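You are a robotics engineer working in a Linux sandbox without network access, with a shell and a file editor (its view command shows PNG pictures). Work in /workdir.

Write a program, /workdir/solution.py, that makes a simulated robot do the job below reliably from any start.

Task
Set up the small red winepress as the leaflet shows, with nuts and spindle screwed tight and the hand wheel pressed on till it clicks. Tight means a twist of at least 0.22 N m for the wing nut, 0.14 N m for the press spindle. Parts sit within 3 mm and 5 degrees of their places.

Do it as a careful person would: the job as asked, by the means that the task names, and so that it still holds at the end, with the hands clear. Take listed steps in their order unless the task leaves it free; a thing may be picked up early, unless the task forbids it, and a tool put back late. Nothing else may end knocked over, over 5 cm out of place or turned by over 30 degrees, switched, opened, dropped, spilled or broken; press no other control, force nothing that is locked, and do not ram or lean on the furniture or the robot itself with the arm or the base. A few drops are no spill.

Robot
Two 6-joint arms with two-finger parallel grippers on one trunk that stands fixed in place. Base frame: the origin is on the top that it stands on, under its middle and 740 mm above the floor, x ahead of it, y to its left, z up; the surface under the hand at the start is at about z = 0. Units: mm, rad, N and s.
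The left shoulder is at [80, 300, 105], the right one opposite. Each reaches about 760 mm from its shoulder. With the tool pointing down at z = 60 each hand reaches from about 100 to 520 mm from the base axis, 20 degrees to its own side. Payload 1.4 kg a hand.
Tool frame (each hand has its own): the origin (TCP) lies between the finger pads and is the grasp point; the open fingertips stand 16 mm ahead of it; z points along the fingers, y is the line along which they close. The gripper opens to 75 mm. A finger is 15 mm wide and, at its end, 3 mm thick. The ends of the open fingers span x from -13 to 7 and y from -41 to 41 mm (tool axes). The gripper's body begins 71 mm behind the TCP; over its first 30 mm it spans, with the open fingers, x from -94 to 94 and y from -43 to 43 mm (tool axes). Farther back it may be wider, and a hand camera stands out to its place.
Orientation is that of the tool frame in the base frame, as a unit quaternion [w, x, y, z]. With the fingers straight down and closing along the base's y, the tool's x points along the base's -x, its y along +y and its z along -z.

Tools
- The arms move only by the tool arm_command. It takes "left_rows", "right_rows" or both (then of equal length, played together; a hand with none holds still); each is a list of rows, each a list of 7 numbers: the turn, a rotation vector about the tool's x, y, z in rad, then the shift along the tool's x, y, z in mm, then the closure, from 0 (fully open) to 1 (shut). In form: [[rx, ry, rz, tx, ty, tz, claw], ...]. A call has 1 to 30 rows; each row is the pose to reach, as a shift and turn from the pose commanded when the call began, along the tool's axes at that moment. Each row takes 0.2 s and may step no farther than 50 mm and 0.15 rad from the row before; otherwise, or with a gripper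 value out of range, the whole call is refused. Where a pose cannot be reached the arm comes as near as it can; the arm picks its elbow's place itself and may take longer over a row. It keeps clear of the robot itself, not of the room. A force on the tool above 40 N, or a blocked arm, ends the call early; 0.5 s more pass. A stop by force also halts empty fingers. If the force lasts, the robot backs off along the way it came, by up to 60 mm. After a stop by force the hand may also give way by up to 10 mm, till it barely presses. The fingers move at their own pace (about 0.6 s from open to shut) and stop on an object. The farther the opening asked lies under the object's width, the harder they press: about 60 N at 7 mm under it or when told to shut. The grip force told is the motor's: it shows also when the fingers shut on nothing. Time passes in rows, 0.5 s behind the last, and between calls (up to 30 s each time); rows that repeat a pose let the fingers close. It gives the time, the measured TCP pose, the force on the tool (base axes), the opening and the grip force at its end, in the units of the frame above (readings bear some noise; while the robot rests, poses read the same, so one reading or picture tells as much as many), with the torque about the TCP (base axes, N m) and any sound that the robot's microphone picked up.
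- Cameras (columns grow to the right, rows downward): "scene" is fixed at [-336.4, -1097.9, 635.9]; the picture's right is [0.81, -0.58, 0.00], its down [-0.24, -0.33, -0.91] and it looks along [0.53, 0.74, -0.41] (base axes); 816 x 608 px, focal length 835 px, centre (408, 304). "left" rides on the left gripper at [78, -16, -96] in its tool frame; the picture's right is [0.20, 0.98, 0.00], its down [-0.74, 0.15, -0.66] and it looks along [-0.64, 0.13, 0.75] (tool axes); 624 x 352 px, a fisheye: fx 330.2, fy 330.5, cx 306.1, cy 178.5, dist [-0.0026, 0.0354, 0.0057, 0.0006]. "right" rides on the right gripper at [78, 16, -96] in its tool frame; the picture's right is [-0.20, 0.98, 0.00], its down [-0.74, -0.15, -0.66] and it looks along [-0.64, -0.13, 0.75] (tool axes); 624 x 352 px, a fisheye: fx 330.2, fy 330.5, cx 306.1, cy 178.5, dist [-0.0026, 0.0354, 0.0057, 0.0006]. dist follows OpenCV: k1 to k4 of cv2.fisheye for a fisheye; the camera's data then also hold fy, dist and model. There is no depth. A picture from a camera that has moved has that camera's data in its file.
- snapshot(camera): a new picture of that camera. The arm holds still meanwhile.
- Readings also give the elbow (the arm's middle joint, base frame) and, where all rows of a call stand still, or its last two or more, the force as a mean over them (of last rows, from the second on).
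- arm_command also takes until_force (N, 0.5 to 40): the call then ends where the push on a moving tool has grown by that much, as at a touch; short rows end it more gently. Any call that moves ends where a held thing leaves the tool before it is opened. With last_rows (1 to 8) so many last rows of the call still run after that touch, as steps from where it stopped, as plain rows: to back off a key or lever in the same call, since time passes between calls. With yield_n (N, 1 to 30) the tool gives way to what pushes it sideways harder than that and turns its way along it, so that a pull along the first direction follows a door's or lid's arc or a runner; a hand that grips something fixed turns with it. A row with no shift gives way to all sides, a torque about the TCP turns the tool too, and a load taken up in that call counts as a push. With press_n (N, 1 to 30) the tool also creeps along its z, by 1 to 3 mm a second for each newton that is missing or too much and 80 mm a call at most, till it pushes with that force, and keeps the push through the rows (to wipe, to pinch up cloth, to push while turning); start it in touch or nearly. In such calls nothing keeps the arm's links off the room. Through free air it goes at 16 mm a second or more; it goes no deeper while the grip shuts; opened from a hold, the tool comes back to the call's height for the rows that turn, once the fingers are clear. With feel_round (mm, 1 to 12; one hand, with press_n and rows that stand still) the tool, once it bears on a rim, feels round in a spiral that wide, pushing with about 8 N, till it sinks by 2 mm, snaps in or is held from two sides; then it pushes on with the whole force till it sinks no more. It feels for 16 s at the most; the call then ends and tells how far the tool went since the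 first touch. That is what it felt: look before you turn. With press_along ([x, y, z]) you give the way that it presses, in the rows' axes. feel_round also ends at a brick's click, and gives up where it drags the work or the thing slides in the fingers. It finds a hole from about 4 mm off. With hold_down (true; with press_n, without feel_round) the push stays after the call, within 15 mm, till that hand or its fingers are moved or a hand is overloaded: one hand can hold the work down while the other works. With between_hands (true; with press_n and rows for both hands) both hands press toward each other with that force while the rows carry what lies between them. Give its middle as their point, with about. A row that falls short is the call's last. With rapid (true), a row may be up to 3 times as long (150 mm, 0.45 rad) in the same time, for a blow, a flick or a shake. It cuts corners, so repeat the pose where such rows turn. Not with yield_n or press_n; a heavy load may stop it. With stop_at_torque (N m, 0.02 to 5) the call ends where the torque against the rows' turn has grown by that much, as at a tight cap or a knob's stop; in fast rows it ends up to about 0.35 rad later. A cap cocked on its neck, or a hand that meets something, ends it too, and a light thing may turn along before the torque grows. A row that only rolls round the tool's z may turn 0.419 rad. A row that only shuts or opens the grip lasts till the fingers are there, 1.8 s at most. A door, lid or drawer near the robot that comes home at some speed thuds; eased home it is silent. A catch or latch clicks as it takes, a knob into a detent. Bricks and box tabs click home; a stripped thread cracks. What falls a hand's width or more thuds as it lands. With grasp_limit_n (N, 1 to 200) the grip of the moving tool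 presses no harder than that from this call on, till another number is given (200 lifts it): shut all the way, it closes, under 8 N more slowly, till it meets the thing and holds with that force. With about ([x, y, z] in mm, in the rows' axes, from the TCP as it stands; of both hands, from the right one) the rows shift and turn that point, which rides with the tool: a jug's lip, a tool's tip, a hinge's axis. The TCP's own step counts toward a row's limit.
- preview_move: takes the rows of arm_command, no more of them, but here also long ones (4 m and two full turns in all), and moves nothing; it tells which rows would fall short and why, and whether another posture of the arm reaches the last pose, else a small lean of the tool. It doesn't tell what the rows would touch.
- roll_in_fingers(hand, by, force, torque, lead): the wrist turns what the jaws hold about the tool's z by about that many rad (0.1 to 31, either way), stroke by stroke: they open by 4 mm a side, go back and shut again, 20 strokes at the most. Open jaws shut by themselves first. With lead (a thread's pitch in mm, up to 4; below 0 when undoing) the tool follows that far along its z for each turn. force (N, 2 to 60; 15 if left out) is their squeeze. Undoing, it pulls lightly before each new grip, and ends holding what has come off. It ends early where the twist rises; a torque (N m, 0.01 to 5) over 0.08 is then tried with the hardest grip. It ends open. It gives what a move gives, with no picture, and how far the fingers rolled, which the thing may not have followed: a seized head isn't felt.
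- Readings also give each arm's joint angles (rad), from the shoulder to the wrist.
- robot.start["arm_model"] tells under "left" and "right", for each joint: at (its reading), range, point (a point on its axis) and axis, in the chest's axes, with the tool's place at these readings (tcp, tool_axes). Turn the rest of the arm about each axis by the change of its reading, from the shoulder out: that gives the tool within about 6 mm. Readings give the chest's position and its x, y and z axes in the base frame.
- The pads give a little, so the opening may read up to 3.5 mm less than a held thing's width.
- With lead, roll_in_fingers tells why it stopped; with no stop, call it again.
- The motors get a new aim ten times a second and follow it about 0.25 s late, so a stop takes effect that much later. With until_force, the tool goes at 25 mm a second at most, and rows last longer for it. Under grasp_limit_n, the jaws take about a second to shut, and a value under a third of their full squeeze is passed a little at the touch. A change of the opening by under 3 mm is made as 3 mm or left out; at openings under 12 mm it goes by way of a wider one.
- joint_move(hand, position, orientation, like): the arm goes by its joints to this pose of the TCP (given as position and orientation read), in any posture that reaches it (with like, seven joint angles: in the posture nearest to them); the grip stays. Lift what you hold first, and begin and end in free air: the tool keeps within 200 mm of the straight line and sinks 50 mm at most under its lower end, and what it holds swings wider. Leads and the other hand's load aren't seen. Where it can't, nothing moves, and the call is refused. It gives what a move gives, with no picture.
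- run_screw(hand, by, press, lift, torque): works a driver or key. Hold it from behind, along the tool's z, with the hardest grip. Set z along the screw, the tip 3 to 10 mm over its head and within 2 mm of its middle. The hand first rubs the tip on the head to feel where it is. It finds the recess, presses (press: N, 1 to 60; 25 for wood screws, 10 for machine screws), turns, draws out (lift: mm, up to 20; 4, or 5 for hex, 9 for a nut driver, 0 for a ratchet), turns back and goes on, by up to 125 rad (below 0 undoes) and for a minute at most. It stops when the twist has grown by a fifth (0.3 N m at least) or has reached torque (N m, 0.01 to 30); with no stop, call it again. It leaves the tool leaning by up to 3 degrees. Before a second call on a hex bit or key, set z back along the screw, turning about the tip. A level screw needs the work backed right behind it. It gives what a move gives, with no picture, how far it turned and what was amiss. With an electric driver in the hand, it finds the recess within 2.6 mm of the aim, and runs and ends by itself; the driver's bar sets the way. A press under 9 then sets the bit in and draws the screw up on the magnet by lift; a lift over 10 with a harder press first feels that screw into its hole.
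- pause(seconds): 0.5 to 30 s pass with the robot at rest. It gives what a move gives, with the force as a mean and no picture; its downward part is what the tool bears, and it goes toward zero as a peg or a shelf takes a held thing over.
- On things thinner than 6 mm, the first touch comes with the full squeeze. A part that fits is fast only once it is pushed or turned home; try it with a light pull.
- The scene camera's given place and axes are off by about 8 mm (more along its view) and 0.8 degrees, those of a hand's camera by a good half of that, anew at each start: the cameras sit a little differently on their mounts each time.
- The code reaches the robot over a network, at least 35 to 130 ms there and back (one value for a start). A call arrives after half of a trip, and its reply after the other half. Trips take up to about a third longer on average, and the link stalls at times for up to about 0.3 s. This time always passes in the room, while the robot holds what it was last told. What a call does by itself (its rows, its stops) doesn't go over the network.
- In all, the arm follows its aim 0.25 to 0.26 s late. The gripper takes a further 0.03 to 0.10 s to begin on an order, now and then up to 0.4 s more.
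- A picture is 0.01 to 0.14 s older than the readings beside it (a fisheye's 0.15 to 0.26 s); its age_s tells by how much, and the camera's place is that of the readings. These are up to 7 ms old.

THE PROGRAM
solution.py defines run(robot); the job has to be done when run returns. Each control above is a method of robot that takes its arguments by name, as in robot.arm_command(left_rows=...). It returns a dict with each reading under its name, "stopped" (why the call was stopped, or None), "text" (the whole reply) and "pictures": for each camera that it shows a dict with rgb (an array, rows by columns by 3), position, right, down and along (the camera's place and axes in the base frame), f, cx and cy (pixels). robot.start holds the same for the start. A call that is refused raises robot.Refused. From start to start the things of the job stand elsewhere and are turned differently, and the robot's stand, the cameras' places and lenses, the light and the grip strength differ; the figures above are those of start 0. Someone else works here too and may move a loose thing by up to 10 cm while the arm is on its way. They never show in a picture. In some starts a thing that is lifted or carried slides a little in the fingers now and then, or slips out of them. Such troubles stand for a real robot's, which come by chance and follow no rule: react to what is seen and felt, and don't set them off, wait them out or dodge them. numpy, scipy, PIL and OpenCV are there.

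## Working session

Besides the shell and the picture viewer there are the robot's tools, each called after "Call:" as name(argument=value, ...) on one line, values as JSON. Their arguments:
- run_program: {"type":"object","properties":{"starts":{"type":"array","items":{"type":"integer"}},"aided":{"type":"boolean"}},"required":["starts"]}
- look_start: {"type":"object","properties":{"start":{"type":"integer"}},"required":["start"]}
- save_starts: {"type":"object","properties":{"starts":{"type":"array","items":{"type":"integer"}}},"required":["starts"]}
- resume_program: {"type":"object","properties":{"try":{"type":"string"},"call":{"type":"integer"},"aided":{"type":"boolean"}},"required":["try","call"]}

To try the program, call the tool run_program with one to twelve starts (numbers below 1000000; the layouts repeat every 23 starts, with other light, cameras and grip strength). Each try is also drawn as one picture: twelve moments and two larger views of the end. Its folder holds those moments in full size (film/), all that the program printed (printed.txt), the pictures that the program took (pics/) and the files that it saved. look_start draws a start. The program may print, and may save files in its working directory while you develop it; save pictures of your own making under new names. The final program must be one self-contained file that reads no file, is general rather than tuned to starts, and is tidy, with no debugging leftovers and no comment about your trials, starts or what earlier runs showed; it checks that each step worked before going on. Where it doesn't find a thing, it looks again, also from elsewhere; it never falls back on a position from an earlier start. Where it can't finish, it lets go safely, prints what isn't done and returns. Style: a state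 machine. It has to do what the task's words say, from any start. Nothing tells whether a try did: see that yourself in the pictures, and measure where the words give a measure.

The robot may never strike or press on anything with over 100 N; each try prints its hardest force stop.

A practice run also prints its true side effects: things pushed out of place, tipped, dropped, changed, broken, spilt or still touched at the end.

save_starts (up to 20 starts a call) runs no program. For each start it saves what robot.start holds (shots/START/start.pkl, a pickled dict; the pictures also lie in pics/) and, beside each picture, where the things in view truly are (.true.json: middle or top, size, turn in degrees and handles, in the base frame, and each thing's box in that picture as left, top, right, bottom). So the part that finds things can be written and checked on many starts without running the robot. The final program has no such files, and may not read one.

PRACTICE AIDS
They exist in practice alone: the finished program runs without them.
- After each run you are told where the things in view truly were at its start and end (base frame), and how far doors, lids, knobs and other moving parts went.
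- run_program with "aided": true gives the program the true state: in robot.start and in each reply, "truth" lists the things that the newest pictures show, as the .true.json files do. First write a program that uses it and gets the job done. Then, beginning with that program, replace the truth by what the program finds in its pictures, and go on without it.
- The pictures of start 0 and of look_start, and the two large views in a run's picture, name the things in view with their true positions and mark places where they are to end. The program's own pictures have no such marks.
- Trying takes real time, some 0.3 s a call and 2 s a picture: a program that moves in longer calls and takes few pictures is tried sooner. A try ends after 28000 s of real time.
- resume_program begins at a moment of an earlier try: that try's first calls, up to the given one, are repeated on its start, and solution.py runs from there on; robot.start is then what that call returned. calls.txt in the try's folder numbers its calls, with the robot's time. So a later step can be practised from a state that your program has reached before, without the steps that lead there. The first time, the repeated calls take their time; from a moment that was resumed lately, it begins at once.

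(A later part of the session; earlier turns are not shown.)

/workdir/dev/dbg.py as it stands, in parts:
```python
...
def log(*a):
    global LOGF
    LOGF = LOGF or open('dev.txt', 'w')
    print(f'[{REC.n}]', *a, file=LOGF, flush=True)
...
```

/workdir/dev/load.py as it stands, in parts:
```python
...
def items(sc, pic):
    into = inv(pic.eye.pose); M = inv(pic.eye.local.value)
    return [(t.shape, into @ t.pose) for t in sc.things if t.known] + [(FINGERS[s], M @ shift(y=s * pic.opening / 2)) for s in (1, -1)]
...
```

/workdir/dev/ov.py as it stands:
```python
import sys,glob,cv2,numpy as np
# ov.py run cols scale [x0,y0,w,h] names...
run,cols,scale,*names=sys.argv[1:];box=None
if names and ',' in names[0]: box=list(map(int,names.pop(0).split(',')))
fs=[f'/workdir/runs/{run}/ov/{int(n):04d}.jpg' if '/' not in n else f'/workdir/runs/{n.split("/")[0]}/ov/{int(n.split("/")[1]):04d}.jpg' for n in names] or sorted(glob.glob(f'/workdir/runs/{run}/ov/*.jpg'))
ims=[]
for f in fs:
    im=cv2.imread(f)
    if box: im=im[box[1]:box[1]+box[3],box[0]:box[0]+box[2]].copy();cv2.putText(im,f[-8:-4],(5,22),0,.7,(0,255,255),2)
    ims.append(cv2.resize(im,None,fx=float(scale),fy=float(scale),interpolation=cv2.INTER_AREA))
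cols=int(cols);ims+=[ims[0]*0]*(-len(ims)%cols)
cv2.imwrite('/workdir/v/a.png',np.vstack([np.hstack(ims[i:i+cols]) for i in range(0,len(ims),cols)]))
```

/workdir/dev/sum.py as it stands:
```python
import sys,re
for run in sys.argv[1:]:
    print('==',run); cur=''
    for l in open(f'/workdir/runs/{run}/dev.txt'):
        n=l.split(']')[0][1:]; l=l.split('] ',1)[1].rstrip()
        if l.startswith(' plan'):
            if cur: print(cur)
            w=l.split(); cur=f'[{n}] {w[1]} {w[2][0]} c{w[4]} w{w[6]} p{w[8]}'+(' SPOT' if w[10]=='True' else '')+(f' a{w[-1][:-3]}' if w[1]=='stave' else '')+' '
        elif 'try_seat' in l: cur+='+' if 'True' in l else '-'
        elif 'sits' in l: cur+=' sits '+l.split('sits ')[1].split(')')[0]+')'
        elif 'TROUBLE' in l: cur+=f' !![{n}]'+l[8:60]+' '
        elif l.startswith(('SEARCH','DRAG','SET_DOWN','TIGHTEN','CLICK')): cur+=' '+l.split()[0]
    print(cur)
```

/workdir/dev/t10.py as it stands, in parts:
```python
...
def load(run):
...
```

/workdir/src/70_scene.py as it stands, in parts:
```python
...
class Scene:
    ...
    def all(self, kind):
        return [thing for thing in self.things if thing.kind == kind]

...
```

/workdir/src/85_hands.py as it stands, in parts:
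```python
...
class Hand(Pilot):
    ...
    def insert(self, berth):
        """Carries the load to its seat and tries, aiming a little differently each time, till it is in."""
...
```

```bash
cd /workdir && for s in 0 3 7; do echo == $s; n=$(grep -n 'plan wheel' runs/018_start$s/dev.txt | head -1 | cut -d: -f1); tail -n +$n runs/018_start$s/dev.txt | head -42 | cut -c1-230; done
```

```text
== 0
[1086]  plan wheel right cost 2.0 w 58 pitch 30 spot False seat (0.0 0.0 64.2 | 0.0 0.0 0.0)
[1086] FETCH wheel t 2538 real 3570 cpu 199
[1089]  examine wheel sup 1.15 moved (0.4 -0.7 0.0 | 0.0 -0.0 -0.2) tool (-2.0 2.1 -0.2 | -0.1 -0.4 0.4)
[1091]  examine wheel sup 1.09 moved (0.6 -0.1 0.0 | 0.0 -0.0 -0.1) tool (-0.2 -0.1 0.1 | 0.2 0.0 0.4)
[1096]  examine wheel sup 1.00 moved (0.0 0.6 0.5 | 0.0 -0.3 -0.0) tool (0.7 -1.4 0.6 | 0.2 0.1 0.5)
[1096]   took right open 57.0 w 58 pitch 30 grip 60.2
[1096] INSERT wheel t 2554 real 3586 cpu 200
[1098]  examine wheel sup 1.05 moved (-0.0 -0.1 -0.0 | 0.0 0.0 0.0) tool (0.5 -0.1 -0.4 | -0.1 0.1 -0.2)
[1100]  examine wheel sup 1.02 moved (-0.0 0.1 0.0 | -0.0 -0.0 0.0) tool (0.1 1.2 -0.1 | -0.2 -0.0 -0.3)
[1100]   lined (-0.6 0.3 16.2 | 0.0 0.0 0.2) want (0.0 0.0 16.5 | 0.0 0.0 0.0) F [0.5 1.  0.2]
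[1101]   guided (-0.1 -0.4 3.0 | -0.2 0.7 -3.9) want (0.0 0.0 7.8 | 0.0 0.0 -4.0) F [ 0.3  0.3 -1.1] open 57.0
[1102]   guided (0.1 -0.2 1.3 | 0.1 -0.0 -0.2) want (-0.1 -0.4 2.0 | 0.0 0.0 0.0) F [-0.1  1.5  1.9] open 57.0
[1102]   try_seat True [0. 0.]
[1104]   let go
[1104] CHECK wheel t 2572 real 3623 cpu 202
[1106]  examine wheel sup 1.10 moved (-0.0 0.6 -0.6 | 0.6 0.1 -0.3) tool (-0.0 -0.4 -0.2 | 0.1 -0.0 0.1)
[1106]   sits (0.0 -0.0 1.5 | -0.0 -0.0 -0.5) None
[1106] CLICK wheel t 2574 real 3626 cpu 203
[1109]  examine wheel sup 0.88 moved (-0.3 -0.0 -0.1 | 0.1 0.1 0.2) tool (0.2 0.8 0.6 | -0.2 0.0 0.0)
[1115]    reply {'heard': 'snap'}
[1119]    reply {'stops so far': '1, the hardest at 41 N', 'stopped in row 5 (right hand)': 'the force on the tool passed its limit at 41 N (the readings are from after the stop); the commanded pose is now the measured one'}
[1119] TROUBLE CLICK the right arm stopped short: stopped in row 5 (right hand): the force on the tool passed its limit at 41 N (the readings are from after the stop); the commanded pose is now the measured one
[1119] RECOVER wheel t 2601 real 3668 cpu 204
[1120]    reply {'stops so far': '1, the hardest at 41 N'}
[1121]    reply {'stops so far': '1, the hardest at 41 N'}
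[1121] CHECK wheel t 2604 real 3671 cpu 204
[1122]    reply {'stops so far': '1, the hardest at 41 N'}
[1123]  examine wheel sup 1.14 moved (0.5 -0.0 -0.3 | -0.1 0.1 0.3) tool (-0.8 -0.1 -0.7 | 0.1 -0.1 -0.1)
[1123]   sits (0.0 -0.0 1.1 | 0.0 -0.0 -0.0) None
[1123] CLICK wheel t 2605 real 3673 cpu 204
[1124]    reply {'stops so far': '1, the hardest at 41 N'}
[1125]    reply {'stops so far': '1, the hardest at 41 N'}
[1126]  examine wheel sup 0.90 moved (-0.2 0.2 -0.6 | 0.0 0.0 -0.1) tool (0.7 -0.3 0.4 | -0.0 0.1 0.0)
[1127]    reply {'stops so far': '1, the hardest at 41 N'}
[1128]    reply {'stops so far': '1, the hardest at 41 N'}
[1129]    reply {'stops so far': '1, the hardest at 41 N'}
[1130]    reply {'stops so far': '1, the hardest at 41 N'}
[1131]    reply {'stops so far': '1, the hardest at 41 N'}
[1132]    reply {'stops so far': '1, the hardest at 41 N'}
[1133]    reply {'stops so far': '1, the hardest at 41 N'}
[1134]    reply {'stops so far': '1, the hardest at 41 N'}
[1135]    reply {'stops so far': '2, the hardest at 41 N', 'stopped in row 5 (right hand)': 'the force on the tool passed its limit at 41 N (the readings are from after the stop); the commanded pose is now the measured one'}
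== 3
[909]  plan wheel right cost 2.5 w 58 pitch 35 spot False seat (0.0 0.0 64.2 | 0.0 0.0 0.0)
[909] FETCH wheel t 2062 real 3044 cpu 173
[914]  examine wheel sup 1.06 moved (-0.8 0.4 0.0 | -0.0 0.0 0.4) tool (0.8 1.0 -0.1 | -0.3 0.0 -0.2)
[916]  examine wheel sup 1.06 moved (-0.2 0.2 0.0 | 0.0 -0.0 0.1) tool (-0.2 -0.6 -0.6 | 0.1 -0.0 -0.2)
[925]  examine wheel sup 0.96 moved (-0.1 1.0 0.8 | 0.2 0.2 0.1) tool (-0.5 -0.2 1.6 | -0.2 -0.2 -0.2)
[925]   took right open 56.8 w 58 pitch 35 grip 58.1
[925] INSERT wheel t 2106 real 3078 cpu 175
[927]  examine wheel sup 1.04 moved (0.0 -0.1 -0.0 | -0.1 -0.0 -0.1) tool (0.4 0.6 -1.2 | -0.2 -0.0 0.2)
[929]  examine wheel sup 0.99 moved (0.0 0.1 0.0 | 0.1 -0.0 -0.1) tool (0.2 -0.0 -0.2 | 0.0 0.0 -0.0)
[933]   lined (0.7 -0.4 15.6 | -0.0 0.0 -0.1) want (0.0 0.0 16.5 | 0.0 0.0 0.0) F [ 0.  -0.8 -2.2]
[934]   guided (-1.4 0.3 3.0 | 0.6 1.1 -3.9) want (0.0 0.0 7.8 | 0.0 0.0 -4.0) F [ 0.4  0.  -1.2] open 56.8
[935]   guided (-1.2 0.2 0.7 | 0.0 -0.1 -0.1) want (-1.4 0.3 2.0 | 0.0 0.0 0.0) F [0.  0.2 2. ] open 56.8
[935]   try_seat True [0. 0.]
[937]   let go
[937] CHECK wheel t 2143 real 3134 cpu 178
[939]  examine wheel sup 1.07 moved (-0.3 0.1 -0.2 | 0.0 -0.2 0.4) tool (-0.5 0.4 -0.5 | -0.1 -0.1 -0.2)
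[939]   sits (-0.0 0.0 1.9 | -0.0 0.0 0.4) None
[939] CLICK wheel t 2145 real 3137 cpu 179
[942]  examine wheel sup 0.95 moved (-0.4 0.2 -0.3 | -0.0 -0.0 0.0) tool (0.6 1.1 0.8 | -0.3 0.1 0.1)
[947]    reply {'heard': 'snap'}
[954]  examine wheel sup 0.98 moved (0.2 -0.1 -1.5 | -0.0 -0.1 -0.8) tool (-0.9 0.3 -0.3 | -0.0 -0.2 -0.2)
[954] TROUBLE CLICK the wheel didn't click
[954] RECOVER wheel t 2170 real 3184 cpu 181
[955] CHECK wheel t 2173 real 3185 cpu 181
[956]  examine wheel sup 1.11 moved (0.2 -0.2 0.4 | -0.0 0.1 0.1) tool (-0.2 0.0 -0.1 | 0.0 -0.0 -0.0)
[956]   sits (0.0 -0.0 0.6 | 0.0 0.0 -0.4) None
[956] CLICK wheel t 2173 real 3186 cpu 181
[959]  examine wheel sup 0.96 moved (-0.1 0.1 -0.3 | 0.0 0.0 0.2) tool (0.8 -0.5 0.0 | 0.1 0.1 0.1)
[969]    reply {'stops so far': '1, the hardest at 40 N', 'stopped in row 5 (right hand)': 'the force on the tool passed its limit at 40 N (the readings are from after the stop); the commanded pose is now the measured one'}
[969] TROUBLE CLICK the right arm stopped short: stopped in row 5 (right hand): the force on the tool passed its limit at 40 N (the readings are from after the stop); the commanded pose is now the measured one
[969] RECOVER wheel t 2197 real 3223 cpu 182
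[970]    reply {'stops so far': '1, the hardest at 40 N'}
[971]    reply {'stops so far': '1, the hardest at 40 N'}
[971] CHECK wheel t 2199 real 3226 cpu 182
[972]  examine wheel sup 1.05 moved (-0.1 -0.1 0.2 | -0.1 0.0 -0.4) tool (0.6 0.3 0.4 | -0.1 0.1 0.1)
[972]   sits (-0.0 0.0 0.5 | 0.0 0.0 -0.6) None
[972] CLICK wheel t 2199 real 3227 cpu 182
[973]    reply {'stops so far': '1, the hardest at 40 N'}
[974]    reply {'stops so far': '1, the hardest at 40 N'}
[975]  examine wheel sup 0.96 moved (-0.1 0.1 -0.2 | 0.0 -0.0 0.3) tool (-0.9 0.8 -0.2 | -0.1 -0.1 -0.2)
[976]    reply {'stops so far': '1, the hardest at 40 N'}
[977]    reply {'stops so far': '1, the hardest at 40 N'}
== 7
[964]  plan wheel right cost 2.2 w 58 pitch 30 spot False seat (0.0 0.0 64.2 | 0.0 0.0 0.0)
[964] FETCH wheel t 2165 real 3138 cpu 185
[967]  examine wheel sup 1.07 moved (-0.3 -0.0 0.0 | 0.0 -0.0 0.0) tool (-2.0 1.0 -0.8 | -0.1 -0.4 -0.1)
[969]  examine wheel sup 1.10 moved (-0.0 -0.1 -0.0 | 0.0 -0.0 -0.0) tool (-0.5 0.4 -0.3 | -0.0 -0.1 -0.1)
[974]  examine wheel sup 0.99 moved (0.0 0.3 -0.1 | 0.1 -0.2 -0.1) tool (0.0 0.0 -0.0 | -0.0 0.0 0.0)
[974]   took right open 56.6 w 58 pitch 30 grip 51.2
[974] INSERT wheel t 2181 real 3155 cpu 186
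[975]    reply {'heard': 'thud', 'stopped in row 15 (right hand)': 'the held thing left the tool; the commanded pose is now the measured one'}
[975] TROUBLE INSERT the right arm stopped short: stopped in row 15 (right hand): the held thing left the tool; the commanded pose is now the measured one
[975] RECOVER wheel t 2185 real 3159 cpu 186
[977]   let go
[977] SEARCH wheel t 2187 real 3161 cpu 186
[984] CHOOSE wheel t 2202 real 3173 cpu 187
[984]  plan wheel right cost 2.4 w 58 pitch 35 spot False seat (0.0 0.0 64.2 | 0.0 0.0 0.0)
[984] FETCH wheel t 2202 real 3173 cpu 187
[987]  examine wheel sup 1.12 moved (-0.1 -0.1 -0.0 | -0.0 -0.0 0.2) tool (0.5 -0.6 0.2 | -0.0 -0.0 -0.1)
[989]  examine wheel sup 1.08 moved (0.0 0.2 -0.0 | 0.0 -0.0 -0.3) tool (-0.5 -0.6 -0.4 | 0.1 -0.1 -0.1)
[994]  examine wheel sup 0.95 moved (-0.1 -0.6 1.1 | -0.0 0.1 0.1) tool (0.3 0.3 0.4 | -0.1 0.1 -0.1)
[994]   took right open 56.0 w 58 pitch 35 grip 50.8
[994] INSERT wheel t 2220 real 3191 cpu 190
[996]  examine wheel sup 0.99 moved (0.1 -0.6 0.0 | -0.1 -0.2 -0.2) tool (0.7 -1.0 -0.8 | 0.2 0.0 0.4)
[998]  examine wheel sup 0.98 moved (0.0 0.1 0.0 | 0.0 0.0 0.0) tool (-0.1 -0.1 -0.3 | 0.0 -0.1 0.1)
[1000]   lined (-0.4 -0.7 16.3 | 0.0 0.1 -0.1) want (0.0 0.0 16.5 | 0.0 0.0 0.0) F [ 0.6 -0.1 -0.2]
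[1001]   guided (-1.3 0.6 2.9 | 0.8 0.6 -4.0) want (0.0 0.0 7.8 | 0.0 0.0 -4.0) F [ 0.   0.7 -1.1] open 55.5
[1002]   guided (-1.9 0.0 1.5 | -0.2 0.2 -0.1) want (-1.3 0.6 2.0 | 0.0 0.0 0.0) F [0.1 0.8 0.3] open 55.5
[1002]   try_seat True [0. 0.]
[1004]   let go
[1004] CHECK wheel t 2247 real 3235 cpu 192
[1006]  examine wheel sup 1.12 moved (0.9 -0.3 -0.3 | 0.4 -0.2 -0.6) tool (-0.3 0.5 -0.4 | -0.0 -0.1 -0.1)
[1006]   sits (0.0 -0.0 2.1 | -0.0 -0.0 -0.6) None
[1006] CLICK wheel t 2249 real 3237 cpu 192
[1009]  examine wheel sup 0.89 moved (-0.2 0.3 -0.3 | -0.1 0.0 -0.8) tool (0.0 1.1 0.4 | -0.2 0.1 0.1)
[1015]    reply {'heard': 'snap'}
[1018]    reply {'stops so far': '1, the hardest at 41 N', 'stopped in row 5 (right hand)': 'the force on the tool passed its limit at 41 N (the readings are from after the stop); the commanded pose is now the measured one'}
[1018] TROUBLE CLICK the right arm stopped short: stopped in row 5 (right hand): the force on the tool passed its limit at 41 N (the readings are from after the stop); the commanded pose is now the measured one
[1018] RECOVER wheel t 2270 real 3274 cpu 193
[1019]    reply {'stops so far': '1, the hardest at 41 N'}
[1020]    reply {'stops so far': '1, the hardest at 41 N'}
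[1020] CHECK wheel t 2273 real 3277 cpu 193
[1021]    reply {'stops so far': '1, the hardest at 41 N'}
[1022]  examine wheel sup 1.18 moved (0.1 -0.2 -0.2 | 0.4 0.1 0.1) tool (-0.9 0.0 -0.3 | 0.0 -0.1 -0.2)
[1022]   sits (0.0 0.0 1.5 | 0.0 0.0 -1.4) None
```

```bash
cd /workdir && for s in 0 1 3 5 7 9 13 21; do echo == $s; grep -n "heard" runs/018_start$s/dev.txt | sed 's/stopped in row.*//' | cut -c1-120; done; cat > /tmp/snap.py <<'E'
import pickle,sys,numpy as np
for s in [0,1,3,7,9,13,21]:
    f=open(f'/workdir/runs/018_start{s}/log.pkl','rb'); L=[]
    while True:
        try: n,k,r=pickle.load(f)
        except EOFError: break
        if isinstance(r,dict): r.pop('pictures',None)
        L.append((n,k,r))
    for i,(n,k,r) in enumerate(L):
        if isinstance(r,dict) and r.get('heard')=='snap':
            h='left' if 'left_rows' in k else 'right'
            print(s,i,h,[ (np.round(L[j][2][h+'_force'],0).tolist()) for j in range(i-3,i+3) if h+'_force' in L[j][2]])
E
python3 /tmp/snap.py
```

```text
== 0
575:[1115]    reply {'heard': 'snap'}
== 1
531:[993]    reply {'heard': 'snap'}
== 3
534:[947]    reply {'heard': 'snap'}
== 5
== 7
551:[975]    reply {'heard': 'thud', '
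576:[1015]    reply {'heard': 'snap'}
== 9
283:[477]    reply {'heard': 'thud', '
609:[1146]    reply {'heard': 'snap'}
== 13
522:[930]    reply {'heard': 'snap'}
== 21
588:[1033]    reply {'heard': 'snap'}
0 1115 right [[2.0, 0.0, 3.0], [1.0, -0.0, 9.0], [-1.0, -0.0, 11.0], [1.0, -0.0, 18.0], [1.0, 1.0, 22.0], [-0.0, 1.0, 29.0]]
1 993 left [[0.0, -1.0, 3.0], [-0.0, -1.0, 8.0], [0.0, 0.0, 12.0], [2.0, -1.0, 18.0], [0.0, 0.0, 22.0], [0.0, 1.0, 29.0]]
3 947 right [[1.0, 0.0, 3.0], [0.0, 0.0, 7.0], [-0.0, 1.0, 12.0], [0.0, -0.0, 18.0], [-0.0, -0.0, 22.0], [0.0, -0.0, 28.0]]
7 1015 right [[-1.0, -0.0, 7.0], [0.0, -0.0, 14.0], [0.0, 1.0, 17.0], [-0.0, 2.0, 23.0], [0.0, 1.0, 27.0], [2.0, 1.0, 36.0]]
9 1146 right [[1.0, 1.0, 7.0], [0.0, 0.0, 12.0], [1.0, 0.0, 17.0], [1.0, -0.0, 23.0], [1.0, -1.0, 26.0], [1.0, -0.0, 33.0]]
13 930 left [[-1.0, 0.0, 8.0], [1.0, 1.0, 12.0], [-0.0, 0.0, 16.0], [0.0, 1.0, 22.0], [1.0, 1.0, 28.0], [1.0, 0.0, 33.0]]
21 1033 right [[-0.0, -0.0, 8.0], [1.0, 0.0, 12.0], [-0.0, 0.0, 17.0], [1.0, 0.0, 23.0], [0.0, -0.0, 29.0], [-1.0, 1.0, 33.0]]
```

```bash
cd /workdir && python3 dev/sum.py 018_start1 018_start5 018_start9 018_start13 018_start21 | sed -e 's/sits ([-0. |]*)//' | cut -c1-260
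```

```text
== 018_start1
[46] beaker l c0.8 w53 p0 -+ sits (-0.3 0.3 0.1 | 0.0 -0.0 0.1)
[76] ring l c2.2 w18.6 p15 + 
[101] parcel l c2.3 w58 p20 + sits (0.3 0.7 -0.2 | 0.2 0.1 -0.6)
[123] stave l c1.2 w26 p20 a180 -+ 
[149] stave l c1.8 w12 p30 a135 + 
[171] stave l c1.1 w26 p20 a0 + 
[191] stave l c1.6 w12 p20 a-45 + 
[215] stave l c1.8 w12 p30 a-135 + 
[235] stave l c1.7 w12 p25 a-90 + 
[256] stave l c1.7 w12 p15 a45 + 
[276] stave l c1.7 w12 p25 a90 + 
[297] hoop l c3.6 w15 p40 + 
[322] plunger l c1.9 w27.8 p45 + sits (-0.9 1.0 0.6 | -0.4 -0.1 -0.3)
[343] yoke l c4.3 w27.8 p-35 + 
[368] nut r c2.3 w37.6 p55 + sits (0.0 -0.0 8.1 | -0.0 0.0 -14.9) TIGHTEN
[563] nut r c1.1 w37.6 p120 SPOT  SEARCH
[574] nut r c1.2 w37.6 p125 SPOT  SET_DOWN SEARCH
[658] nut r c7.9 w37.6 p100 + sits (0.0 0.0 8.1 | -0.0 -0.0 -14.8) TIGHTEN
[850] spindle l c3.1 w29 p90 + sits (0.0 -0.0 14.1 | -0.0 -0.0 -13.6) TIGHTEN TIGHTEN
[963] wheel l c2.0 w58 p30 + sits (-0.0 0.0 1.1 | -0.0 0.0 0.0) CLICK !![997]CLICK the left arm stopped short: stopped in row 5 (  sits (0.0 -0.0 0.6 | 0.0 -0.0 -0.6) CLICK !![1013]CLICK the left arm stopped short: stopped in row 5 (  sits (-0.0 0.0 -0.1 | -0.
== 018_start5
[46] beaker r c1.2 w53 p-15 + sits (1.1 1.8 -0.2 | 1.4 -0.5 -0.4)
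[70] ring r c2.4 w18.6 p25  !![81]FETCH the right arm is held back  !![82]RECOVER the right arm is held back  !![83]RECOVER the right arm is held back ---------- !![170]INSERT the ring doesn't go into its seat  SET_DOWN !![178]SET_DOWN the right arm is held ba
[178] ring r c2.1 w18.6 p15  !![184]FETCH the right arm is held back 
[185] ring r c2.3 w18.6 p20 + 
[213] parcel r c2.3 w58 p20 + sits (-0.1 0.2 0.3 | 0.1 0.2 0.1)
[236] stave r c1.9 w26 p40 a45 + 
[257] stave r c2.0 w12 p35 a0 + 
[279] stave r c1.8 w12 p35 a-45 + 
[302] stave r c2.0 w12 p40 a-90 + 
[323] stave r c2.0 w12 p40 a90 -+ 
[350] stave r c1.9 w12 p40 a135 ---+ 
[398] stave r c2.3 w12 p45 a180 ---------- !![487]INSERT the stave doesn't go into its seat ---+ 
[517] stave l c3.2 w12 p40 a-135 + 
[543] hoop l c3.5 w15 p40 + 
[570] plunger r c1.3 w27.8 p25 + sits (0.6 -1.3 0.2 | -0.0 -0.2 0.3)
[595] yoke r c3.1 w27.8 p-30  SEARCH
[607] yoke l c3.1 w27.8 p45  !![621]FETCH the left arm is held back  !![622]RECOVER the left arm is held back  !![623]RECOVER the left arm is held back  !![624]RECOVER the left arm is held back  !![625]RECOVER the left arm is held back  SET_DOWN
== 018_start9
[46] beaker r c1.4 w53 p15 -+ sits (0.7 -0.8 -0.1 | -0.1 -0.0 -0.0)
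[76] ring l c2.1 w18.6 p15 + 
[101] parcel r c2.4 w58 p10  SEARCH
[163] parcel r c2.4 w58 p5 + sits (0.0 0.3 -0.0 | -0.1 0.5 -0.0)
[185] stave l c1.4 w12 p25 a-135 + 
[209] stave l c1.4 w12 p30 a45 + 
[231] stave r c2.5 w12 p35 a90 -+ 
[263] stave r c3.5 w12 p45 a135  SET_DOWN
[284] stave r c1.5 w12 p20 a135 -------+ 
[354] stave l c2.2 w12 p30 a180 + 
[379] stave l c1.4 w26 p25 a-45 + 
[403] stave l c2.3 w12 p20 a0 + 
[426] stave l c0.8 w26 p5 SPOT a-90  SET_DOWN
[444] stave r c1.7 w12 p25 a-90 + 
[465] hoop l c3.1 w15 p25  !![477]INSERT the left arm stopped short: stopped in row 9   SEARCH
[486] hoop l c3.2 w15 p25 + 
[511] plunger r c1.3 w27.8 p25 -+ sits (-0.9 -0.5 -0.2 | 0.1 0.1 0.3)
[547] yoke r c2.5 w27.8 p30 + 
[571] nut r c2.8 w37.6 p80  !![585]FETCH the fingers closed to 25 mm on the nut 
[586] nut r c3.1 w37.6 p-60 + sits (0.0 0.0 9.0 | -0.0 -0.0 -14.7) TIGHTEN TIGHTEN
[781] nut r c2.7 w37.6 p80  !![791]FETCH the fingers closed to 3 mm on the nut 
[792] nut r c3.9 w37.6 p95  SEARCH
[802] nut r c2.2 w37.6 p30 -+ sits (-0.0 -0.0 7.5 | 0.0 0.0 -14.0) TIGHTEN
[998] spindle r c2.5 w29 p80 + sits (-0.0 0.0 15.1 | 0.0 0.0 -9.4) TIGHTEN
[1106] wheel r c2.4 w58 p35 + sits (-0.0 0.0 1.8 | -0.0 0.0 0.3) CLICK !![1149]CLICK the right arm stopped short: stopped in row 5   sits (-0.0 0.0 1.1 | -0.0 -0.0 0.5) CLICK !![1168]CLICK the right arm stopped short: stopped in row 5   sits (0.0 -0.0 1.0 | -0
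== 018_start13
[46] beaker l c0.9 w53 p0 -+ sits (0.5 0.0 -0.1 | 0.6 -0.1 -0.2)
[75] ring l c2.3 w18.6 p20 + 
[101] parcel l c2.5 w58 p10 + sits (-0.5 0.8 0.2 | 0.2 0.4 -0.3)
[125] stave l c1.2 w26 p20 a0 + 
[148] stave l c1.9 w12 p30 a-45 + 
[168] stave l c1.2 w26 p20 a180 + 
[190] stave l c1.7 w12 p20 a135 + 
[212] stave l c1.6 w12 p30 a45 + 
[233] stave l c1.7 w12 p25 a90 + 
[254] stave l c1.6 w12 p15 a-135 + 
[274] stave l c1.6 w12 p25 a-90 +  DRAG SEARCH
[309] hoop l c3.3 w15 p35 + 
[332] plunger l c1.3 w27.8 p30 + sits (-0.3 0.3 0.1 | -0.1 0.0 0.1)
[353] yoke l c5.5 w27.8 p40 + 
[377] nut r c3.0 w37.6 p85 + sits (0.0 0.0 7.4 | -0.0 0.0 -13.6) TIGHTEN
[569] nut r c3.8 w37.6 p95 + sits (0.0 -0.0 7.2 | 0.0 0.0 -11.2) TIGHTEN TIGHTEN DRAG SEARCH
[776] spindle r c3.6 w29 p85 -+ sits (0.0 -0.0 14.5 | 0.0 -0.0 -16.3) TIGHTEN
[900] wheel l c3.0 w58 p45 + sits (0.0 -0.0 1.6 | -0.0 0.0 0.0) CLICK !![934]CLICK the left arm stopped short: stopped in row 2 (  sits (-0.0 -0.0 0.6 | -0.0 -0.0 -0.7) CLICK !![952]CLICK the left arm stopped short: stopped in row 2 (  sits (-0.0 0.0 0.2 | -0.
== 018_start21
[46] beaker r c1.2 w53 p-15 -+ sits (0.6 -0.1 -0.4 | 0.0 0.5 -0.3)
[72] ring r c2.2 w18.6 p20 + 
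[96] parcel r c3.2 w58 p-15 + sits (-0.4 0.5 -0.2 | -0.5 -0.3 0.2)
[119] stave r c1.3 w26 p25 a45 + 
[139] stave r c2.5 w12 p40 a0 + 
[162] stave l c0.6 w12 p15 SPOT a-45  SET_DOWN
[181] stave r c1.5 w12 p30 a-45 + 
[206] stave r c4.9 w26 p50 a-90 + 
[227] stave l c2.4 w12 p45 a90 + 
[252] stave l c5.3 w26 p45 a135 -----+ 
[311] stave l c2.4 w12 p35 a180 -+ 
[344] stave l c0.7 w26 p10 SPOT a-135  SET_DOWN
[362] stave r c2.1 w12 p25 a-135 + 
[383] hoop l c3.2 w15 p35 + 
[409] plunger r c1.2 w27.8 p25 + sits (0.5 1.8 0.1 | 0.0 -0.1 0.8)
[433] yoke r c3.0 w27.8 p30  !![442]FETCH the right arm is held back  !![443]RECOVER the right arm is held back  SET_DOWN
[452] yoke l c3.0 w27.8 p40 + 
[478] nut r c2.2 w37.6 p60 + sits (-0.0 -0.0 7.4 | 0.0 -0.0 -15.7) TIGHTEN
[667] nut r c3.7 w37.6 p95 + sits (0.0 0.0 7.0 | -0.0 0.0 -13.4) TIGHTEN TIGHTEN
[863] spindle r c0.7 w13.5 p-90 SPOT  SET_DOWN SEARCH
[889] spindle r c1.6 w29 p55 + sits (0.0 0.0 14.7 | 0.0 0.0 -16.2) TIGHTEN
[1004] wheel r c1.9 w58 p30 + sits (0.0 0.0 1.6 | 0.0 -0.0 -0.3) CLICK !![1036]CLICK the right arm stopped short: stopped in row 5   sits (0.0 0.0 1.2 | 0.0 -0.0 0.3) CLICK !![1053]CLICK the right arm stopped short: stopped in row 5   sits (-0.0 -0.0 0.7 | 0.0
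```

```bash
cd /workdir && cat > dev/truths.py <<'E'
"""dev/truths.py RUN kind : true poses of a kind over time (changes only)"""
import pickle,sys,numpy as np
def load(run):
    f=open(f'/workdir/runs/{run}/log.pkl','rb'); L=[]
    while True:
        try: n,k,r=pickle.load(f)
        except EOFError: break
        if isinstance(r,dict): r.pop('pictures',None)
        L.append((n,k,r))
    return L
if __name__=='__main__':
    L=load(sys.argv[1])
    for kind in sys.argv[2:]:
        last=None
        for i,(n,k,r) in enumerate(L):
            if isinstance(r,dict):
                T=[(t['centre'],t['yaw'],t['tilt']) for t in r.get('truth',[]) if kind in t['name']]
                if T and T!=last: print(kind,i,T); last=T
E
python3 dev/truths.py 018_start0 plunger spindle wheel beaker | cut -c1-150 | awk 'NR<200' | head -90; python3 - <<'E'
import sys; sys.path.insert(0,'/workdir/dev')
from truths import load
L=load('018_start0')
for n,k,r in L[::-1]:
    if isinstance(r,dict) and r.get('truth'):
        for t in r['truth']: print(t)
        break
E
```

```text
plunger 0 [([394.0, -291.0, 33.0], -97.0, 0)]
plunger 460 [([392.0, -291.0, 46.0], -97.0, 1)]
plunger 462 [([350.0, -112.0, 192.0], -72.0, 0)]
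plunger 464 [([351.0, -110.0, 159.0], -72.0, 0)]
plunger 465 [([350.0, -110.0, 134.0], -72.0, 1)]
plunger 467 [([354.0, -112.0, 135.0], -72.0, 0)]
plunger 468 [([353.0, -113.0, 130.0], -72.0, 0)]
beaker 0 [([502.0, -65.0, 20.0], -106.0, 0)]
beaker 55 [([502.0, -65.0, 31.0], -106.0, 0)]
beaker 57 [([251.0, -212.0, 41.0], -65.0, 0)]
beaker 59 [([252.0, -211.0, 31.0], -65.0, 1)]
beaker 60 [([261.0, -201.0, 28.0], -65.0, 1)]
beaker 62 [([265.0, -198.0, 29.0], -65.0, 1)]
beaker 63 [([265.0, -197.0, 28.0], -64.0, 1)]
beaker 64 [([264.0, -199.0, 29.0], -65.0, 1)]
beaker 65 [([265.0, -198.0, 28.0], -65.0, 0)]
beaker 66 [([264.0, -198.0, 27.0], -65.0, 0)]
beaker 69 [([264.0, -198.0, 28.0], -65.0, 0)]
beaker 71 [([262.0, -200.0, 28.0], -65.0, 0)]
beaker 72 [([263.0, -200.0, 29.0], -65.0, 0)]
beaker 73 [([262.0, -200.0, 27.0], -65.0, 0)]
{'name': 'juice beaker', 'centre': [262.0, -200.0, 27.0], 'size': [54.0, 51.0, 40.0], 'yaw': -65.0, 'tilt': 0, 'foot_top_z': [7.0, 47.0]}
{'name': 'stave ring', 'centre': [353.0, -110.0, 67.0], 'size': [113.0, 113.0, 22.0], 'yaw': 90.0, 'tilt': 0, 'foot_top_z': [56.0, 78.0]}
{'name': 'oak stave', 'centre': [319.0, -143.0, 101.0], 'size': [12.0, 26.0, 90.0], 'yaw': -135.0, 'tilt': 0, 'foot_top_z': [56.0, 146.0]}
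{'name': 'oak stave', 'centre': [320.0, -76.0, 101.0], 'size': [12.0, 26.0, 90.0], 'yaw': -45.0, 'tilt': 0, 'foot_top_z': [56.0, 146.0]}
{'name': 'oak stave', 'centre': [353.0, -157.0, 101.0], 'size': [12.0, 26.0, 90.0], 'yaw': -90.0, 'tilt': 0, 'foot_top_z': [56.0, 146.0]}
{'name': 'oak stave', 'centre': [400.0, -110.0, 101.0], 'size': [12.0, 26.0, 90.0], 'yaw': 0.0, 'tilt': 0, 'foot_top_z': [56.0, 146.0]}
{'name': 'oak stave', 'centre': [386.0, -76.0, 101.0], 'size': [12.0, 26.0, 90.0], 'yaw': -135.0, 'tilt': 0, 'foot_top_z': [56.0, 146.0]}
{'name': 'oak stave', 'centre': [306.0, -110.0, 101.0], 'size': [12.0, 26.0, 90.0], 'yaw': 180.0, 'tilt': 0, 'foot_top_z': [56.0, 146.0]}
{'name': 'oak stave', 'centre': [353.0, -63.0, 101.0], 'size': [12.0, 26.0, 90.0], 'yaw': -90.0, 'tilt': 0, 'foot_top_z': [56.0, 146.0]}
{'name': 'oak stave', 'centre': [386.0, -143.0, 101.0], 'size': [12.0, 26.0, 90.0], 'yaw': -45.0, 'tilt': 0, 'foot_top_z': [56.0, 146.0]}
{'name': 'basket hoop', 'centre': [352.0, -109.0, 141.0], 'size': [116.0, 116.0, 17.0], 'yaw': 90.0, 'tilt': 0, 'foot_top_z': [132.0, 149.0]}
{'name': 'pomace parcel', 'centre': [352.0, -109.0, 79.0], 'size': [58.0, 58.0, 36.0], 'yaw': -69.0, 'tilt': 0, 'foot_top_z': [61.0, 97.0]}
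{'name': 'oak plunger', 'centre': [353.0, -113.0, 130.0], 'size': [73.0, 73.0, 66.0], 'yaw': -72.0, 'tilt': 0, 'foot_top_z': [97.0, 163.0]}
{'name': 'press yoke', 'centre': [353.0, -111.0, 173.0], 'size': [210.0, 28.0, 14.0], 'yaw': -90.0, 'tilt': 0, 'foot_top_z': [166.0, 180.0]}
{'name': 'wing nut', 'centre': [353.0, -20.0, 191.0], 'size': [38.0, 17.0, 22.0], 'yaw': 36.0, 'tilt': 0, 'foot_top_z': [180.0, 202.0]}
{'name': 'wing nut', 'centre': [353.0, -200.0, 191.0], 'size': [38.0, 17.0, 22.0], 'yaw': 45.0, 'tilt': 0, 'foot_top_z': [180.0, 202.0]}
```

View /workdir/runs/018_start0/film.png

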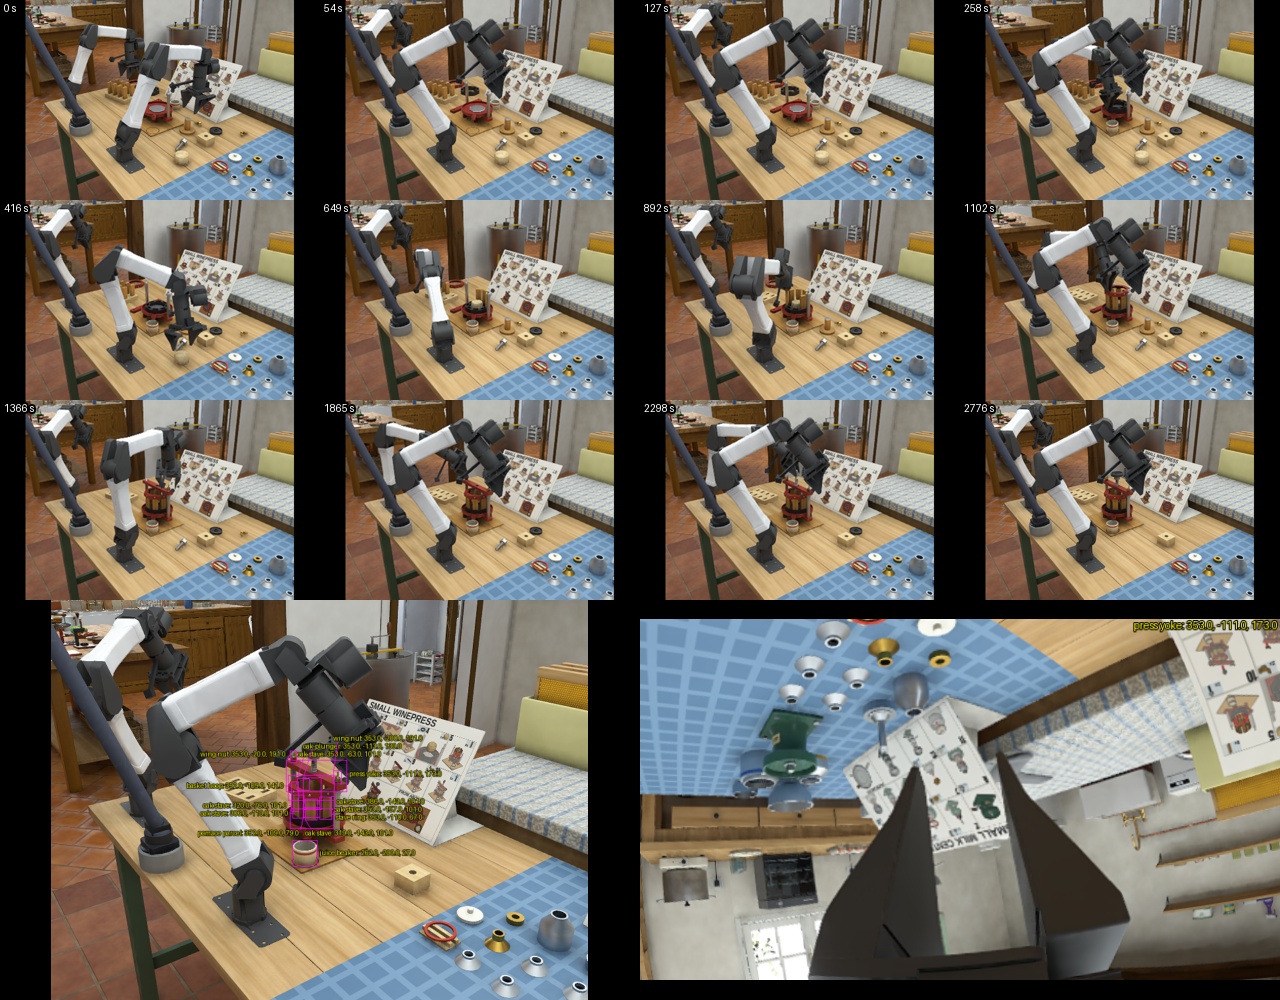

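```bash
cd /workdir && cat > dev/final.py <<'E'
"""true final offsets (press frame) of the parts"""
import sys; sys.path.insert(0,'/workdir/dev')
from truths import *
for run in sys.argv[1:]:
    L=load(run); last={}
    for n,k,r in L:
        if isinstance(r,dict) and r.get('truth'):
            by={}
            for t in r['truth']: by.setdefault(t['name'].split()[-1],[]).append(t)
            for kk,v in by.items():
                if len(v)>=len(last.get(kk,[])) or kk!='nut': last[kk]=v
    st=np.array([t['centre'][:2] for t in last['stave']]); nuts=np.array([t['centre'] for t in last['nut']])
    if (nuts[:,2]>185).all() and len(nuts)==2:
        c=nuts[:,:2].mean(0); d=nuts[0,:2]-nuts[1,:2]; d*=np.sign(d[1]); yaw=np.arctan2(-d[0],d[1])
    else: c=np.array(last['ring'][0]['centre'][:2]); yaw=0
    R=np.array([[np.cos(yaw),-np.sin(yaw)],[np.sin(yaw),np.cos(yaw)]])
    out=f'{run} axis {c} yaw {np.degrees(yaw):.1f}: '
    for kk in 'beaker ring parcel hoop plunger yoke spindle wheel'.split():
        if kk in last:
            t=last[kk][0]; o=(np.array(t['centre'][:2])-c)@R-([-90,-90] if kk=='beaker' else 0)
            out+=f"{kk} {o[0]:.1f},{o[1]:.1f},z{t['centre'][2]:.0f}"+(f",t{t['tilt']}" if t['tilt'] else '')+' | '
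    print(out)
E
python3 dev/final.py 018_start{0,1,3,5,7,9,13,21}; sed -n '/plan plunger/,/plan yoke/p' runs/018_start0/dev.txt | cut -c1-200; python3 dev/ov.py 018_start0 2 0.6 461 463 466 475 2>&1 | tail -1; ls runs/018_start0/ov | tr '\n' ' ' | grep -o '04[5-7][0-9]' | tr '\n' ' '
```

```text
018_start0 axis [ 353. -110.] yaw -0.0: beaker -1.0,0.0,z27 | ring 0.0,0.0,z67 | parcel -1.0,1.0,z79 | hoop -1.0,1.0,z141 | plunger 0.0,-3.0,z130 | yoke 0.0,-1.0,z173 | 
018_start1 axis [353. 240.] yaw 0.0: beaker 0.0,0.0,z27 | ring 0.0,0.0,z67 | parcel 0.0,1.0,z79 | hoop -2.0,0.0,z141 | plunger -1.0,2.0,z130 | yoke 0.0,1.0,z173 | 
018_start3 axis [ 304. -110.] yaw -0.6: beaker 1.0,1.0,z27 | ring 0.0,0.0,z67 | parcel -0.0,1.0,z79 | hoop -1.0,1.0,z141 | plunger -1.0,-2.0,z130 | yoke 1.0,-1.0,z173 | spindle -2.9,-5.0,z221,t2 | 
018_start5 axis [ 352. -160.] yaw 0.0: beaker 2.0,1.0,z27 | ring 0.0,0.0,z67 | parcel 1.0,1.0,z79 | hoop -2.0,2.0,z141 | plunger 1.0,-1.0,z130 | yoke 190.0,331.0,z7 | 
018_start7 axis [ 353. -110.] yaw -0.0: beaker 2.0,1.0,z27 | ring 0.0,0.0,z67 | parcel 0.0,1.0,z79 | hoop -1.0,-1.0,z141 | plunger -1.0,0.0,z130 | yoke 0.0,-1.0,z173 | spindle 10.0,-192.0,z12,t83 | 
018_start9 axis [ 317.  -112.5] yaw -5.1: beaker 0.6,0.2,z27 | ring -0.0,0.5,z67 | parcel -0.0,0.5,z79 | hoop -1.0,0.4,z141 | plunger -1.9,-0.7,z130 | yoke 0.0,-0.5,z173 | 
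018_start13 axis [353.5 239. ] yaw -0.3: beaker 0.0,-0.5,z27 | ring -0.5,-0.0,z67 | parcel -0.5,2.0,z79 | hoop -1.5,-0.0,z141 | plunger -1.5,1.0,z130 | yoke -0.5,1.0,z173 | 
018_start21 axis [ 353. -160.] yaw -0.0: beaker 1.0,0.0,z27 | ring 0.0,0.0,z67 | parcel -1.0,1.0,z79 | hoop 0.0,-1.0,z141 | plunger 0.0,1.0,z130 | yoke 0.0,1.0,z173 | 
[450]  plan plunger right cost 1.3 w 27.8 pitch 25 spot False seat (0.0 0.0 97.0 | 0.0 0.0 0.0)
[450] FETCH plunger t 1126 real 1434 cpu 121
[454]  examine plunger sup 0.93 moved (0.0 0.2 -0.0 | -0.0 -0.0 -0.4) tool (-0.8 -1.1 -0.6 | 0.4 -0.1 0.2)
[456]  examine plunger sup 0.89 moved (0.1 0.0 -0.0 | -0.0 -0.0 0.6) tool (-0.2 -0.1 -0.1 | 0.1 -0.0 -0.0)
[461]  examine plunger sup 0.93 moved (-0.3 -1.1 0.7 | -0.4 0.1 0.1) tool (0.4 1.3 1.2 | -0.1 0.1 -0.2)
[461]   took right open 26.9 w 27.8 pitch 25 grip 59.9
[461] INSERT plunger t 1148 real 1452 cpu 123
[463]  examine plunger sup 1.02 moved (-0.0 0.4 -1.1 | -0.2 0.1 0.1) tool (0.6 -1.1 -0.1 | 0.3 0.1 0.2)
[466]  examine plunger sup 1.04 moved (0.1 0.7 0.3 | -0.1 -0.1 -0.1) tool (0.1 1.7 0.1 | -0.2 0.0 -0.1)
[467]   lined (0.6 0.1 4.5 | 0.1 -0.1 -0.1) want (0.0 0.0 5.0 | 0.0 0.0 0.0) F [ 0.3 -0.2 -1.5]
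[468]   guided (0.3 -0.9 0.3 | -0.0 -0.1 0.0) want (0.0 0.0 -1.0 | 0.0 0.0 0.0) F [ 0.  -0.3  0.9] open 26.9
[468]   try_seat True [0. 0.]
[470]   let go
[470] CHECK plunger t 1171 real 1484 cpu 126
[472]  examine plunger sup 1.06 moved (-1.0 0.2 -0.4 | 0.1 -0.1 0.2) tool (-0.0 -0.8 -0.4 | 0.1 -0.0 0.2)
[474]  examine plunger sup 1.00 moved (-0.5 0.5 0.6 | -0.1 0.2 -0.1) tool (-0.6 -0.3 0.4 | -0.0 -0.2 0.0)
[477]  examine plunger sup 0.91 moved (2.6 -0.7 -1.0 | -0.2 -0.8 0.2) tool (-0.3 0.5 -0.0 | -0.2 0.1 -0.0)
[477]   sits (0.2 -0.6 -0.6 | 0.6 0.1 0.3) ([353.0, -113.0, 130.0], -72.0, 0)
[477] ADVANCE plunger t 1190 real 1502 cpu 130
[477] CHOOSE plunger t 1190 real 1502 cpu 130
[477]  plan yoke right cost 2.7 w 27.8 pitch 30 spot False seat (0.0 0.0 166.3 | 0.0 0.0 90.0)

0450 0454 0456 0461 0463 0466 0472 0474 0477 
```

```bash
cd /workdir && cat dev/ov.py && python3 dev/ov.py 018_start0 2 0.62 463 466 472 474 477
```

```text
import sys,glob,cv2,numpy as np
# ov.py run cols scale [x0,y0,w,h] names...
run,cols,scale,*names=sys.argv[1:];box=None
if names and ',' in names[0]: box=list(map(int,names.pop(0).split(',')))
fs=[f'/workdir/runs/{run}/ov/{int(n):04d}.jpg' if '/' not in n else f'/workdir/runs/{n.split("/")[0]}/ov/{int(n.split("/")[1]):04d}.jpg' for n in names] or sorted(glob.glob(f'/workdir/runs/{run}/ov/*.jpg'))
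ims=[]
for f in fs:
    im=cv2.imread(f)
    if box: im=im[box[1]:box[1]+box[3],box[0]:box[0]+box[2]].copy();cv2.putText(im,f[-8:-4],(5,22),0,.7,(0,255,255),2)
    ims.append(cv2.resize(im,None,fx=float(scale),fy=float(scale),interpolation=cv2.INTER_AREA))
cols=int(cols);ims+=[ims[0]*0]*(-len(ims)%cols)
cv2.imwrite('/workdir/v/a.png',np.vstack([np.hstack(ims[i:i+cols]) for i in range(0,len(ims),cols)]))
```

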